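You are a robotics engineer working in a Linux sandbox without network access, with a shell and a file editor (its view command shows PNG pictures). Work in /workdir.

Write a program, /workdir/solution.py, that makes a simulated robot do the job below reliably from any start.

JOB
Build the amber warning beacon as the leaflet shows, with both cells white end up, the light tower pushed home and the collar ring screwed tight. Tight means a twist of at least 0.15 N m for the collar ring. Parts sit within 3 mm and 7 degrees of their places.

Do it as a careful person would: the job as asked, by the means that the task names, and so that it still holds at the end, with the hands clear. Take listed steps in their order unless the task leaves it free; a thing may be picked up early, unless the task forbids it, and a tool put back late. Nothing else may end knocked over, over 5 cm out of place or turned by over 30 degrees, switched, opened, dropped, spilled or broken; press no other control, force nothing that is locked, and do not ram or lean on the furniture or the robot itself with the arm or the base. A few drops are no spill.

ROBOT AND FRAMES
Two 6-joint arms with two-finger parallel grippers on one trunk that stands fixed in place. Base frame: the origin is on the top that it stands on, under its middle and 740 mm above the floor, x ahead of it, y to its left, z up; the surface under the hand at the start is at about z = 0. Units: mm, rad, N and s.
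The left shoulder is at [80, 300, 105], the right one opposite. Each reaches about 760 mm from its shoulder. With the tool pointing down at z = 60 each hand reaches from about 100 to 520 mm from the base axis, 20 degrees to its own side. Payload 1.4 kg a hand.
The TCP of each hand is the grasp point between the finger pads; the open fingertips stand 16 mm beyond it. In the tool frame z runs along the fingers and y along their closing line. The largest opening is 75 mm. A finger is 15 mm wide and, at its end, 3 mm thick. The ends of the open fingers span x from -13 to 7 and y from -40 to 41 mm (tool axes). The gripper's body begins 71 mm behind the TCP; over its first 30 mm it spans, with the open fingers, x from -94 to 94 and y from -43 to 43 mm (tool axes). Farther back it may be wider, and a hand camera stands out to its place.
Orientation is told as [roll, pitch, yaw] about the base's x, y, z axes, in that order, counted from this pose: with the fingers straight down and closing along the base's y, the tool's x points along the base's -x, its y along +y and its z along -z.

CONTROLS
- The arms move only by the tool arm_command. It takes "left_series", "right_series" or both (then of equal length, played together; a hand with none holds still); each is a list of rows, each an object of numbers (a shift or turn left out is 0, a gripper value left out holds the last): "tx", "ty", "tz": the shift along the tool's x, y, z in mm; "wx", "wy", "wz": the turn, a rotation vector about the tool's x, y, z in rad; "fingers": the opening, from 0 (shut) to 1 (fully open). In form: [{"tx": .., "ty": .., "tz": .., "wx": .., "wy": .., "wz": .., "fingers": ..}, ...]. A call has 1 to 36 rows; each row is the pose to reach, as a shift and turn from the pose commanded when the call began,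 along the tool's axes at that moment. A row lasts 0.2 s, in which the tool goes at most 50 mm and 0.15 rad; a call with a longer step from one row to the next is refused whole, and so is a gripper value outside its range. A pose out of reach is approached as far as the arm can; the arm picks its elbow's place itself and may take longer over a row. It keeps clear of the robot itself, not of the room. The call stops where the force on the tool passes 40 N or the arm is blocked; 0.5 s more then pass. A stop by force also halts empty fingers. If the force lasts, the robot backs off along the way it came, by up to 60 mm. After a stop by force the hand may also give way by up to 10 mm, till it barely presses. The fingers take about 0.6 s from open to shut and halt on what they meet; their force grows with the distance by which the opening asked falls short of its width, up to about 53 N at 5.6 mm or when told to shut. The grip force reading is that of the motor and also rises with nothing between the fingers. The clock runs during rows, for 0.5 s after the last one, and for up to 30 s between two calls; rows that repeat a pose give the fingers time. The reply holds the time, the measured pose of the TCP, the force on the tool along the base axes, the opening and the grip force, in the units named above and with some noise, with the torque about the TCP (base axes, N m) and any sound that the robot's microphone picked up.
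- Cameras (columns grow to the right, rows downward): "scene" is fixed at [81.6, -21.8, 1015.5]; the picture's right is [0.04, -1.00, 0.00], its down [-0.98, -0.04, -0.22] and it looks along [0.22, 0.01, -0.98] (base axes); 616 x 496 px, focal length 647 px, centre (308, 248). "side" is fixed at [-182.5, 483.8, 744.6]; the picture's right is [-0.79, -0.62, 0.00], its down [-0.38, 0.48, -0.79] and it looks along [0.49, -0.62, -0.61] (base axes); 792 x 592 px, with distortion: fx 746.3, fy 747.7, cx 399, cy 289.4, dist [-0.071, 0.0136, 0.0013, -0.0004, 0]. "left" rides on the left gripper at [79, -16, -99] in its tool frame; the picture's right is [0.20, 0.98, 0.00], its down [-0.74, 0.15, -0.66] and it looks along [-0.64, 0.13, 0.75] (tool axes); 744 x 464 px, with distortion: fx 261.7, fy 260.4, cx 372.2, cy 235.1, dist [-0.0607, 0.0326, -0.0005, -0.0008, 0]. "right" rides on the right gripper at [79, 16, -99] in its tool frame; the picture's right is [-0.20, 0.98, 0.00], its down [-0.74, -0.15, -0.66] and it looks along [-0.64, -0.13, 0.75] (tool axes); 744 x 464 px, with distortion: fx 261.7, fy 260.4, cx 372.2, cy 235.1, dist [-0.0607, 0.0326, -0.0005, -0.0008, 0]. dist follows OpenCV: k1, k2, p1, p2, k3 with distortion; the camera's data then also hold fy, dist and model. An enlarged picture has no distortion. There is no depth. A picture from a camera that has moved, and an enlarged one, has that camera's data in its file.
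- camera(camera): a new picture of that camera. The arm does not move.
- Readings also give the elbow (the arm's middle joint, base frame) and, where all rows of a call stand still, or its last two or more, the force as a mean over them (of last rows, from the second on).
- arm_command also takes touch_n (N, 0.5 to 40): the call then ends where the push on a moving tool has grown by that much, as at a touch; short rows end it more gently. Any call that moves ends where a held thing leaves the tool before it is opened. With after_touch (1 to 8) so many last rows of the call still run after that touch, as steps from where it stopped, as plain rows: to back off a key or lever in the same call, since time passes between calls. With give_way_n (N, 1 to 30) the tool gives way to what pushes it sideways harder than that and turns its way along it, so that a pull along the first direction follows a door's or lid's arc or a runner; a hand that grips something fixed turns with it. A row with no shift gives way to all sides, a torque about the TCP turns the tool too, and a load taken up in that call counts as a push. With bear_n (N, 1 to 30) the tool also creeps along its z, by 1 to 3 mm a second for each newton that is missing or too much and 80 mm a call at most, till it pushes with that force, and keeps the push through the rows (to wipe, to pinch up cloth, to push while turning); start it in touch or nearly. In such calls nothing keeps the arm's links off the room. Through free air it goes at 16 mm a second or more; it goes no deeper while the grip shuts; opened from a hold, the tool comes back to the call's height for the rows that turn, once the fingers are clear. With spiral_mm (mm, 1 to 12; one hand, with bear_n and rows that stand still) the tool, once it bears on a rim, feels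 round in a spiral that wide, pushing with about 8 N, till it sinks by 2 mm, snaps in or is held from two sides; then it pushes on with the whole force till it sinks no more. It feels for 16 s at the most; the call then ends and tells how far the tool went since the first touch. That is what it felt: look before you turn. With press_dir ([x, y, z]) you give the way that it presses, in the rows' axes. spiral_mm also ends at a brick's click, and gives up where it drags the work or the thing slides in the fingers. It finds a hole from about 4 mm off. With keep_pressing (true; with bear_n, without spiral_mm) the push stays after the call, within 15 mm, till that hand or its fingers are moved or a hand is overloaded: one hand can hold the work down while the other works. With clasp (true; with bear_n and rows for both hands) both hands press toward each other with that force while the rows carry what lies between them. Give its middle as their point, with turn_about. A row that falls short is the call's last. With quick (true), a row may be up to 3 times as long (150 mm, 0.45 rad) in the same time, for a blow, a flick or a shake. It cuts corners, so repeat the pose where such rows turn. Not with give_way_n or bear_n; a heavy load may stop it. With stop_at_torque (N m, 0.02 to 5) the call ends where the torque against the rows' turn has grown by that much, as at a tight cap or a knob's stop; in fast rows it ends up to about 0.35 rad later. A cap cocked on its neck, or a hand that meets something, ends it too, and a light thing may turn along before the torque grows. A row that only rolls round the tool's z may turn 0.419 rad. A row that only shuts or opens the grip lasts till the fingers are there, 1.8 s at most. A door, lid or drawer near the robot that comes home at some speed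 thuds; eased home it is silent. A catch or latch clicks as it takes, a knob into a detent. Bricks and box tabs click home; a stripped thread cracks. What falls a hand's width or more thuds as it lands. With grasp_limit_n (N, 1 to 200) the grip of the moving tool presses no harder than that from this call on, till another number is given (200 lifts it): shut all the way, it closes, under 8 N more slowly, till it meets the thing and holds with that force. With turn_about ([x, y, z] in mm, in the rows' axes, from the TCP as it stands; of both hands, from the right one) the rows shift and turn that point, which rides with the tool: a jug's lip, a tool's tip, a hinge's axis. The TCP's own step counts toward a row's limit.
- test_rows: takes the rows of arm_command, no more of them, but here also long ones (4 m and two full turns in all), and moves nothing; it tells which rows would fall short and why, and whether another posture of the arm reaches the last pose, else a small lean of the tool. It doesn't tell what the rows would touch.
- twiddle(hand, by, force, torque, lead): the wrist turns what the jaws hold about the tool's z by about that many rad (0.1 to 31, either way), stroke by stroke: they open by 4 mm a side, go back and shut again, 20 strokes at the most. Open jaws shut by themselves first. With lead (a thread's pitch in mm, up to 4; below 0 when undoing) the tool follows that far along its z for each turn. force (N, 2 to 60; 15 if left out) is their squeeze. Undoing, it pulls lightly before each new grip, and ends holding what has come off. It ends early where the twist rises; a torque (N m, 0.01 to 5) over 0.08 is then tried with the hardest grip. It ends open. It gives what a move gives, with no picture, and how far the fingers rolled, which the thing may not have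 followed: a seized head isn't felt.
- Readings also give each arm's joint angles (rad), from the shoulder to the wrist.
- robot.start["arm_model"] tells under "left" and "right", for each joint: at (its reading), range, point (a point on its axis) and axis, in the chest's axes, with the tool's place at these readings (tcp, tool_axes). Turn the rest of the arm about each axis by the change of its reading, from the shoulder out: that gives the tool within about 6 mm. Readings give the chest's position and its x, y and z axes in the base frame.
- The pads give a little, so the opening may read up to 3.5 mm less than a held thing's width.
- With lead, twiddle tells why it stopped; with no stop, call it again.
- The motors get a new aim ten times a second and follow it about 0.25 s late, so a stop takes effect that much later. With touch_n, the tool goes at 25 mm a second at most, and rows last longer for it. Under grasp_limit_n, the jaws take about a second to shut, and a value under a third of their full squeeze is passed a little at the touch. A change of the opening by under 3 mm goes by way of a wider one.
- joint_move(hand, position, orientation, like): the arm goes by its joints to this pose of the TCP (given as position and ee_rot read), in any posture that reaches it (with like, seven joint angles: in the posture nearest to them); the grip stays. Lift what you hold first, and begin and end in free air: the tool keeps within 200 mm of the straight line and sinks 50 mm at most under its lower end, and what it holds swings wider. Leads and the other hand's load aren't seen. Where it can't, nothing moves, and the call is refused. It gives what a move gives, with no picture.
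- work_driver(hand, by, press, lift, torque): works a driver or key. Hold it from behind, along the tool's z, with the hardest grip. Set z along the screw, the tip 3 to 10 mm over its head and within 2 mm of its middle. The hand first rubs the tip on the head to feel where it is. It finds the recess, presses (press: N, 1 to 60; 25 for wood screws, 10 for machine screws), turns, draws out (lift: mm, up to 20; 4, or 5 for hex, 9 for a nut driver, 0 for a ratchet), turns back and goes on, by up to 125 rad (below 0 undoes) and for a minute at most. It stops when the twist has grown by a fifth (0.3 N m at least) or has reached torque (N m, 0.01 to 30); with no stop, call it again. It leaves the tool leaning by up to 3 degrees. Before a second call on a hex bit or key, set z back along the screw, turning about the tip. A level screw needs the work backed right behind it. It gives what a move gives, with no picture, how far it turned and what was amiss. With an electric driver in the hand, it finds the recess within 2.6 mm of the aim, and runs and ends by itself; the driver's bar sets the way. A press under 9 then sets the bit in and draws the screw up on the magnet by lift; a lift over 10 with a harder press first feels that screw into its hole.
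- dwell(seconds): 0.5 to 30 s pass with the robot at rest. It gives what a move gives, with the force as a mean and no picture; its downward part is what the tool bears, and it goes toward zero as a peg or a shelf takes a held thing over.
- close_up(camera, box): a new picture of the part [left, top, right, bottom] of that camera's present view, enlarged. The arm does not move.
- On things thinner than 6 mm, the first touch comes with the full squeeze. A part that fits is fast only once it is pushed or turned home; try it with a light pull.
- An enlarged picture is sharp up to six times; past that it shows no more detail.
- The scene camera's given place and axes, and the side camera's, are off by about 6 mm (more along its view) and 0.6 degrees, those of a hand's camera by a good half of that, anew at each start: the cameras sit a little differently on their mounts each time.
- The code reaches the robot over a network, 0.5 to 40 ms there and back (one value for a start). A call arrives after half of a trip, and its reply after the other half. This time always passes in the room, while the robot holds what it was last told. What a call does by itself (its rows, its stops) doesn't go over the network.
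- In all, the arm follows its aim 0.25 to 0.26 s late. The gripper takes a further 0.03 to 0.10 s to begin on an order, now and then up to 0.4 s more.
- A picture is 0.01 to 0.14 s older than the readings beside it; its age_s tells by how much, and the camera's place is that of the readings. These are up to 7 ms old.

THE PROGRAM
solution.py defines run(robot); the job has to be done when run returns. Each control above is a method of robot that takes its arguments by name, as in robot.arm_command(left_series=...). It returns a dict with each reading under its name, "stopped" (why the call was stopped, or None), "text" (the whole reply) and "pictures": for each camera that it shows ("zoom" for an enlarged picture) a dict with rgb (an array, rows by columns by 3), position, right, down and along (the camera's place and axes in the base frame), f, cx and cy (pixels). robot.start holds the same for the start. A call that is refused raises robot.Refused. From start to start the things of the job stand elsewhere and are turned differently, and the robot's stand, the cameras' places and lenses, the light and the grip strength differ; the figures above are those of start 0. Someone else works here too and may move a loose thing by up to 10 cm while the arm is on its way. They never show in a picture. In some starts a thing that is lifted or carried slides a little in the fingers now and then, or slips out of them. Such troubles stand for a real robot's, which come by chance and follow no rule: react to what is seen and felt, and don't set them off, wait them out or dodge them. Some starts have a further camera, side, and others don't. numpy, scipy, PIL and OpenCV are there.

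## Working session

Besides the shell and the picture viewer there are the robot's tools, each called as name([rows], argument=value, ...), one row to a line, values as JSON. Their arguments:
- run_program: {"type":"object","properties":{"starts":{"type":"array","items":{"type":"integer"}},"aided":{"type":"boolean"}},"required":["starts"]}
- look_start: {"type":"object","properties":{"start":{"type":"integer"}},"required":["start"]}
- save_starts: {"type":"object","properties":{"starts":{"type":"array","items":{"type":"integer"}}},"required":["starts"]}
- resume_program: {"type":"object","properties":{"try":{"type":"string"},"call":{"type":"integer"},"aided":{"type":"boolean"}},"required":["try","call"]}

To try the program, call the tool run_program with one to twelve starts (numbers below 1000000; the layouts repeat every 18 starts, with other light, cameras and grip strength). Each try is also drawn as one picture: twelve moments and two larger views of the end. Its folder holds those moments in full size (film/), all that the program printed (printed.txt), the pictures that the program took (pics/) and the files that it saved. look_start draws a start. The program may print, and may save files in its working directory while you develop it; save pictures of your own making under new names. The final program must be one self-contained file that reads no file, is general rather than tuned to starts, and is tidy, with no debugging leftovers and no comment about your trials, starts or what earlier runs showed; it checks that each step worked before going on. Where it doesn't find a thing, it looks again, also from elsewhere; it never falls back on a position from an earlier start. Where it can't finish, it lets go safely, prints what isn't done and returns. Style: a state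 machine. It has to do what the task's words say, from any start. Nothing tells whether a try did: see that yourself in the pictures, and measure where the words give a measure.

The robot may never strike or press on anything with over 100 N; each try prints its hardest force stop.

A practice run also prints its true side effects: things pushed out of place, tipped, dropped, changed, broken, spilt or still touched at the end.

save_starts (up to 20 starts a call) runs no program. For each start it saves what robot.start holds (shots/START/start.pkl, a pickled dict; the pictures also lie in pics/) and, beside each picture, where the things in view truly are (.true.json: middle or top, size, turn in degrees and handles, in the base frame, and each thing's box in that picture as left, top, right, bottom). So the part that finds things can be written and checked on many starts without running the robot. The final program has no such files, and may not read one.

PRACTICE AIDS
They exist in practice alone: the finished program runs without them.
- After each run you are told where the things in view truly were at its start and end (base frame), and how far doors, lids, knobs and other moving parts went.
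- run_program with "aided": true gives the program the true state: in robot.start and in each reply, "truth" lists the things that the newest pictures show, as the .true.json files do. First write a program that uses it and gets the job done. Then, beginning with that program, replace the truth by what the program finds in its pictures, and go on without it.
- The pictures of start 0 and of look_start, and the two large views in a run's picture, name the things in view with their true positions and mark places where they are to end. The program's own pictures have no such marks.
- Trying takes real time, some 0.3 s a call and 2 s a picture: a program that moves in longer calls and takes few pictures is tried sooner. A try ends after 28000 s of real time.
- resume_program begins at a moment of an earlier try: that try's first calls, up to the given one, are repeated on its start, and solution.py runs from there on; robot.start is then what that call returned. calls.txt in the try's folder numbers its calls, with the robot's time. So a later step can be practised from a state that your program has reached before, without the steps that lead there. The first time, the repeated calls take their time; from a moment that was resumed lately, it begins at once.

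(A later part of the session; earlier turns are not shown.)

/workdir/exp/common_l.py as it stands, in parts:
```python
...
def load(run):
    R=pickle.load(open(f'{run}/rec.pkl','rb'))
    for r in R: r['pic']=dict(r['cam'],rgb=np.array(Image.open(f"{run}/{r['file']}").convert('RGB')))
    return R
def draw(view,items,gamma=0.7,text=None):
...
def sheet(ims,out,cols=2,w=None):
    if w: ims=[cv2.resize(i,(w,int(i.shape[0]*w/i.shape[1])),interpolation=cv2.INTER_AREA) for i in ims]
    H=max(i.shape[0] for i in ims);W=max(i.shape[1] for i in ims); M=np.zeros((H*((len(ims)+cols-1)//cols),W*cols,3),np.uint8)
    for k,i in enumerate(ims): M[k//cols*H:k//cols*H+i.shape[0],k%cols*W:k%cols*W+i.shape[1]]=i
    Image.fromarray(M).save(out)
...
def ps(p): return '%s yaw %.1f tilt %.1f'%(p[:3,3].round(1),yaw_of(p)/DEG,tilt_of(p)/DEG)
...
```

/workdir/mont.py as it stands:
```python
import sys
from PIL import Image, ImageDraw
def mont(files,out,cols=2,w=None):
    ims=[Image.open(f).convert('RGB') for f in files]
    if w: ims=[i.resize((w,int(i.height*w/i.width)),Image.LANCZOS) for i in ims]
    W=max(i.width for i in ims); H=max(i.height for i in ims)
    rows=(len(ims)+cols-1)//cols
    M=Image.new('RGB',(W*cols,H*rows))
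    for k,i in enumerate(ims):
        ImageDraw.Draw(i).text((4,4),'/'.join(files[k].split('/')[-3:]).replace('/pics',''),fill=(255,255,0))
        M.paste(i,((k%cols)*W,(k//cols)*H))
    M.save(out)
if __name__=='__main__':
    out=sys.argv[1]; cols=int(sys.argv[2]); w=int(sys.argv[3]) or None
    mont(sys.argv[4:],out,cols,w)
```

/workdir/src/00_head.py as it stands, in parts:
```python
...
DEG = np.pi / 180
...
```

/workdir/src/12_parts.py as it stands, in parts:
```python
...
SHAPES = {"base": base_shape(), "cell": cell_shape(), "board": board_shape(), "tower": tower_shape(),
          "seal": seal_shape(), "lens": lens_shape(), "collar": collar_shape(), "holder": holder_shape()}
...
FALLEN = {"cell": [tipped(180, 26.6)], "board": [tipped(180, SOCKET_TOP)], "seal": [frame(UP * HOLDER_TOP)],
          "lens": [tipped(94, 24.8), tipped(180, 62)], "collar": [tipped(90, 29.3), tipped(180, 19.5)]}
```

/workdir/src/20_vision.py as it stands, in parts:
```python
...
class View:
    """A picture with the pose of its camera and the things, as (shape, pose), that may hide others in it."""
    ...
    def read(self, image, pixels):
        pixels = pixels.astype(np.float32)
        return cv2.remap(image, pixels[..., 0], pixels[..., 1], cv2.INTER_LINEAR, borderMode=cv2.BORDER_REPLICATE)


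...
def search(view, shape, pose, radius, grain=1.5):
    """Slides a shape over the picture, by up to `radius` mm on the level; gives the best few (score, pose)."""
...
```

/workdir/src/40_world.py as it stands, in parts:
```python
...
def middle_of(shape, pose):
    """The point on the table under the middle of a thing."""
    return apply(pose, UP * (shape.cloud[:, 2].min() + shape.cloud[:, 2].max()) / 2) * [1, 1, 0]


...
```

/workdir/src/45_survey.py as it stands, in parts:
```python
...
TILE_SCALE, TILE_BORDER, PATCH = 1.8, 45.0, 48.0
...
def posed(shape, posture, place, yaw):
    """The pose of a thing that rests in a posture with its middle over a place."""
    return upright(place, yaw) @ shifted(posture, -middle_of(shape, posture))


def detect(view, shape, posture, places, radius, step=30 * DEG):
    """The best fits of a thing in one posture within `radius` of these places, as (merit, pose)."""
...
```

View /workdir/pics/m1.png

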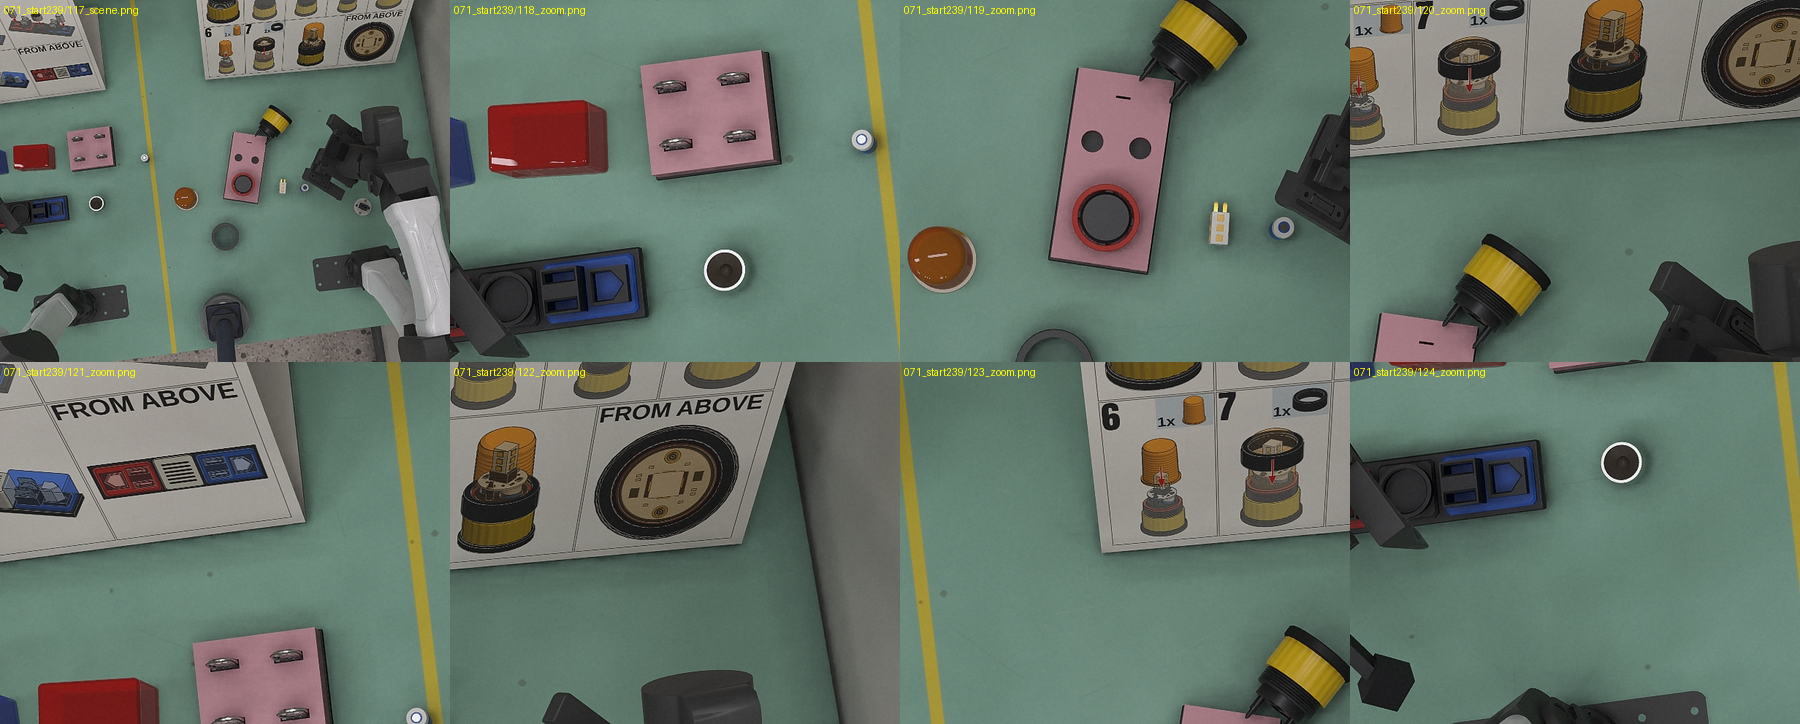

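```bash
cd /workdir && cat > exp/ly.py <<'EOF'
exec(open('/workdir/exp/common_l.py').read())
def V(n):
    f=f'runs/071_start239/pics/{n}'; d=json.load(open(f+'.json')); return d,np.array(Image.open(f+'.png').convert('RGB'))
d,rgb=V('117_scene'); wide=View(dict(d,rgb=rgb))
d,rgb=V('120_zoom'); v=View(dict(d,rgb=rgb),wide.pose)
sh=SHAPES['base']; post=FALLEN['base'][0]
places=[np.array([x,y,0.]) for x in (360,408,456) for y in (-168,-216)]
t=time.time(); F=sorted(detect(v,sh,post,places,0.72*PATCH),key=first,reverse=True); print(time.time()-t,len(F))
for m,p in F: print(round(m,3),middle_of(sh,p).round(),ps(p))
best=[]
for pl in places:
  for yaw in np.arange(0,360,15)*DEG:
    best+= [(s,yaw,p) for s,p in search(v,sh,posed(sh,post,pl,yaw),35,2.0)]
best.sort(key=first,reverse=True)
for s,y,p in best[:8]: print(round(s,3),round(y/DEG),middle_of(sh,p).round())
ims=[draw(v,[(sh,best[0][2])])]+[draw(v,[(sh,p)]) for m,p in F[:1]]
sheet(ims,'pics/m1.png')
EOF
python exp/ly.py; sed -n 1,30p src_lying/12_parts.py; grep -n "class Trace" -A32 src_lying/20_vision.py; grep -n "finds" exp/dev.py
```

```text
4.74716329574585 6
0.081 [ 396. -170.    0.] [ 364.9 -150.4   30.4] yaw 57.4 tilt 95.8
0.075 [ 394. -173.    0.] [ 372.  -144.4   30.4] yaw 36.9 tilt 95.8
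0.075 [ 394. -173.    0.] [ 372.  -144.4   30.4] yaw 36.9 tilt 95.8
0.071 [ 369. -153.    0.] [ 401.6 -170.    30.4] yaw -117.5 tilt 95.8
0.061 [ 376. -148.    0.] [ 394.5 -179.8   30.4] yaw -149.3 tilt 95.8
0.048 [ 396. -161.    0.] [ 364.2 -143.8   30.4] yaw 62.1 tilt 95.8
0.565 225 [ 376. -154.    0.]
0.557 225 [ 376. -154.    0.]
0.465 45 [ 396. -172.    0.]
0.409 45 [ 394. -172.    0.]
0.382 60 [ 396. -168.    0.]
0.369 30 [ 392. -174.    0.]
0.368 45 [ 392. -174.    0.]
0.364 30 [ 392. -174.    0.]
# ---------------------------------------------------------------- the parts, each with z = 0 at its foot

WELL_X, WELL_FLOOR, NECK_TOP = 9.2, 38.5, 53.3
POST_Y, POST_SHOULDER, POST_TIP = 14.4, 65.5, 74.0
SEAL_HEIGHT, SEAL_WALL, HOLDER_TOP = 3.5, 22.7, 16.0
SOCKET_TOP, TOWER_HALF, TOWER_HEIGHT, BLADE_LENGTH = 11.6, 6.3, 23.6, 8.1
BLADE_POINTS = np.array([(x, 0, z) for x in (-3.35, 3.35) for z in np.linspace(-1.5, -6, 8)])
SEAT_HEIGHTS = {"cell": WELL_FLOOR, "board": 66.0, "tower": 66.0 + SOCKET_TOP,
                "seal": 46.0, "lens": 50.0, "collar": 41.5}


def base_shape():
    edges = [*caps((29.75, 0), (29.75, 7.65), "dark"), Rim(27.2, 32.7, "yellow", "down", "near", seen=BELOW),
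             Flank((29.75, 0), (29.75, 7.65), "dark"), Rim(27.2, 7.65, "yellow", "up", "near"),
             Flank((27.3, 15), (27.3, 32), "yellow"), Rim(24.65, 33, "yellow", "out", "near"),
             Flank((24.9, 38), (24.9, 43), "dark"), Rim(24.8, 44, "dark", "in", "far"),
             Rim(20.05, NECK_TOP, "dark", "in", "far"), Rim(20.05, NECK_TOP, "faint", "down", "near")]
    solids = [Tube(29.75, 0, 7.65), Tube(27.2, 0, 32.7), Tube(24.65, 0, 44), Tube(20.05, 0, NECK_TOP - 0.8)]
    for k in (-1, 1):
        well, post = (k * WELL_X, 0), (0, k * POST_Y)
        edges += [Rim(8.5, NECK_TOP, "faint", "in", "near", well, seen=ASLANT),
                  Rim(8.15, NECK_TOP - 0.8, "faint", "in", "far", well, seen=ASLANT),
                  Rim(8.1, NECK_TOP, "light", "in", "near", well, seen=STEEP),
                  Flank((2.65, NECK_TOP), (2.65, POST_SHOULDER), "faint", post),
                  Flank((1.66, POST_SHOULDER), (1.66, 70.8), "dark", post),
                  Flank((1.66, 70.8), (0.4, POST_TIP), "dark", post)]
        solids += [Tube(2.65, 0, POST_SHOULDER, at=post), Tube(1.66, 0, 71, at=post), Tube(0.9, 0, POST_TIP, at=post)]
    return Shape(edges, solids, np.pi)


55:class Trace:
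56-    """The points of a shape's edges that a view shows, with their places and normals in the picture."""
57-
58-    def __init__(self, view, shape, pose, chosen=None):
59-        points, tangents, sides, keep = shape.sample(apply(inverse(pose), view.eye))
60-        points = apply(pose, points)
61-        if chosen is None:
62-            chosen = np.flatnonzero(keep)
63-            chosen = chosen[~view.hidden(points[chosen], [(shape, pose)] + view.screens)]
64-        self.chosen, self.points, self.cues = chosen, points[chosen], shape.cues[chosen]
65-        self.pixels = view.project(self.points)
66-        ahead = unit(view.project(self.points + 0.1 * tangents[chosen] @ pose[:3, :3].T) - self.pixels)
67-        inward = view.project(self.points + 0.1 * unit(sides[chosen]) @ pose[:3, :3].T) - self.pixels
68-        normals = ahead[:, ::-1] * [1, -1]
69-        self.normals = normals * np.sign((normals * inward).sum(1))[:, None]
70-
71-
72-def find_edges(view, trace, reach):
73-    """For each traced point: how far along its normal the picture's edge lies, and how strong that edge is."""
74-    half = int(np.ceil(reach)) + 4
75-    offsets = np.arange(-half, half + 1)
76-    along = trace.normals[:, ::-1] * [1, -1]
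77-    pixels = trace.pixels[:, None] + offsets[:, None] * trace.normals[:, None]
78-    colours = np.mean([view.read(view.rgb, pixels + k * along[:, None]) for k in (-2, -1, 0, 1, 2)], 0)
79-    signal = (np.log(colours + 12) * CUE_WEIGHTS[trace.cues][:, None]).sum(-1)
80-    rise = 3 * ndimage.gaussian_filter1d(signal, 1.2, axis=1, order=1, mode="nearest")
81-    peaks = (rise >= np.roll(rise, 1, 1)) & (rise >= np.roll(rise, -1, 1)) & (np.abs(offsets) <= half - 4)
82-    merit = np.where(peaks, np.tanh(rise / 0.4), -1) * np.exp(-(offsets / reach) ** 2)
83-    best, rows = merit.argmax(1).clip(4, 2 * half - 4), np.arange(len(merit))
84-    window = colours[rows[:, None], best[:, None] + np.arange(-4, 5)]
85-    step = window[:, 6] - window[:, 2]
86-    slopes = np.maximum((np.diff(window, axis=1) * step[:, None]).sum(-1), 0) ** 2
87-    slopes *= [0.2, 0.8, 1, 1, 1, 1, 0.8, 0.2]
69:    keep = obj.survey.views, obj.survey.finds, obj.setback; obj.survey.views, obj.survey.finds, obj.setback = [], [], None
71:    obj.survey.views, obj.survey.finds, obj.setback = keep
101:    if before: log('scan', camera, 'cpu %.0f' % (time.process_time() - t0), 'found', [(p.kind, *p.middle[:2].round().astype(int).tolist(), max([round(float(f[0]), 2) for f in self.finds if f[1] == p.kind and norm(middle_of(p.shape, f[2]) - p.middle) < 5], default=0)) for p in before if not p.lost], 'lost', [p.kind for p in self.world.parts if p.lost])
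```

View /workdir/pics/m1.png

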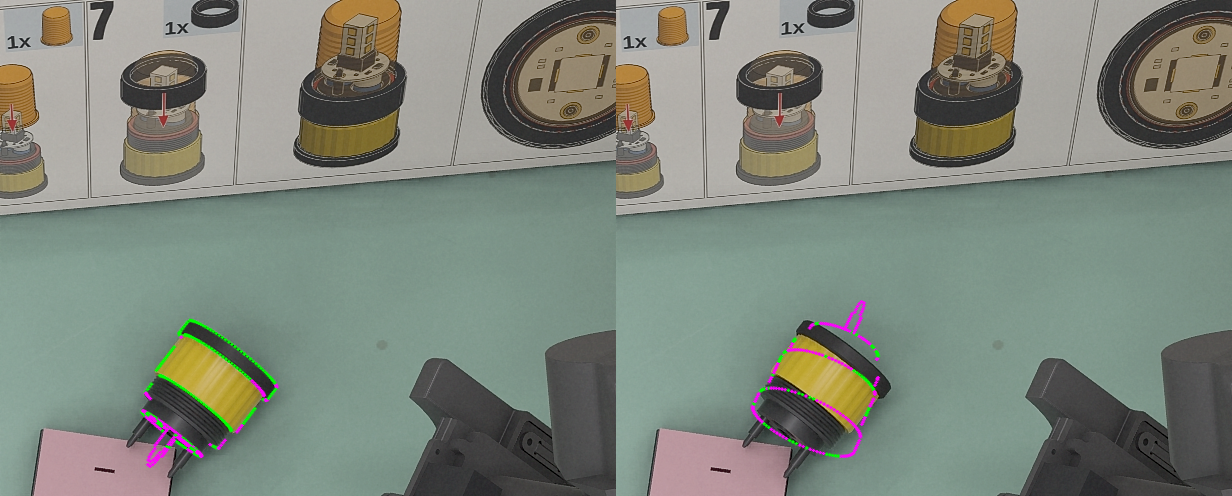

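```bash
cd /workdir && cmp solution.py solution_072.py && echo "solution.py is the tested file"; python - <<'EOF'
import glob,os,numpy as np,cv2
from PIL import Image
fs=[f for f in sorted(glob.glob('runs/072_start244/pics/*.png')) if 200<=int(os.path.basename(f).split('_')[0])<=305]
print(len(fs)); ims=[]
for f in [fs[int(k)] for k in np.linspace(0,len(fs)-1,40)]:
    im=np.array(Image.open(f).convert('RGB')); im=(255*(im/255)**.7).astype(np.uint8); im=cv2.resize(im,(230,150),interpolation=cv2.INTER_AREA)
    cv2.putText(im,os.path.basename(f)[:-4],(2,12),0,.42,(255,255,0),1); ims.append(im)
Image.fromarray(np.vstack([np.hstack(ims[i:i+8]) for i in range(0,40,8)])).save('pics/m1.png')
EOF
python mont.py pics/m2.png 5 360 runs/072_start*/film/11_*.png
```

```text
solution.py is the tested file
36
```

View /workdir/pics/m1.png

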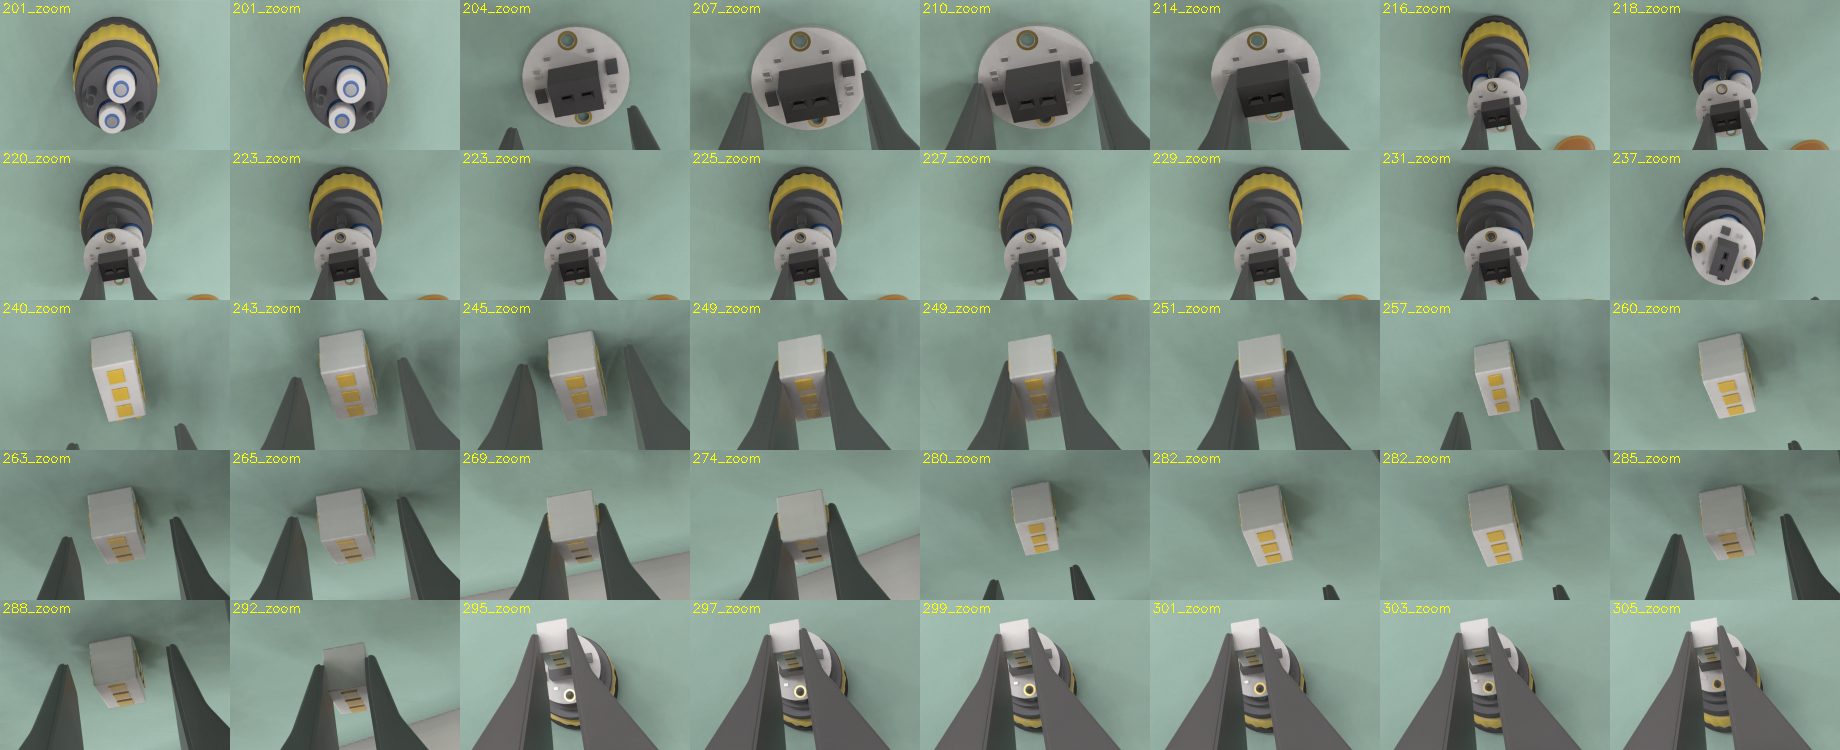

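View /workdir/pics/m2.png

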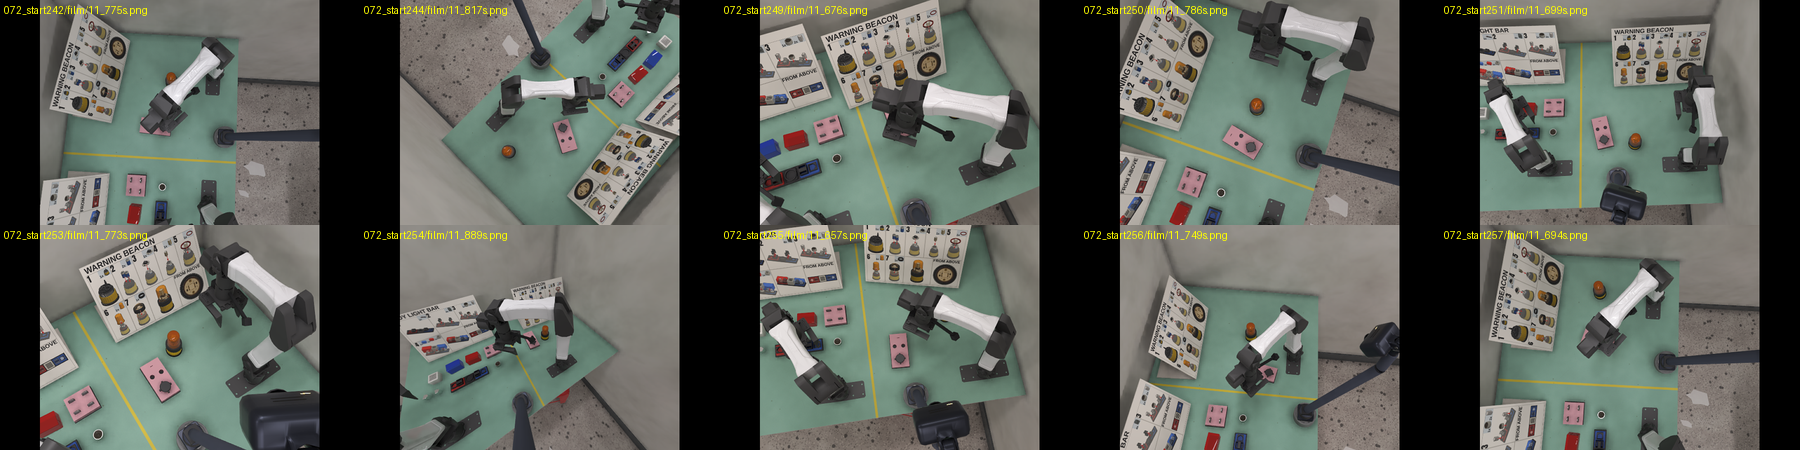

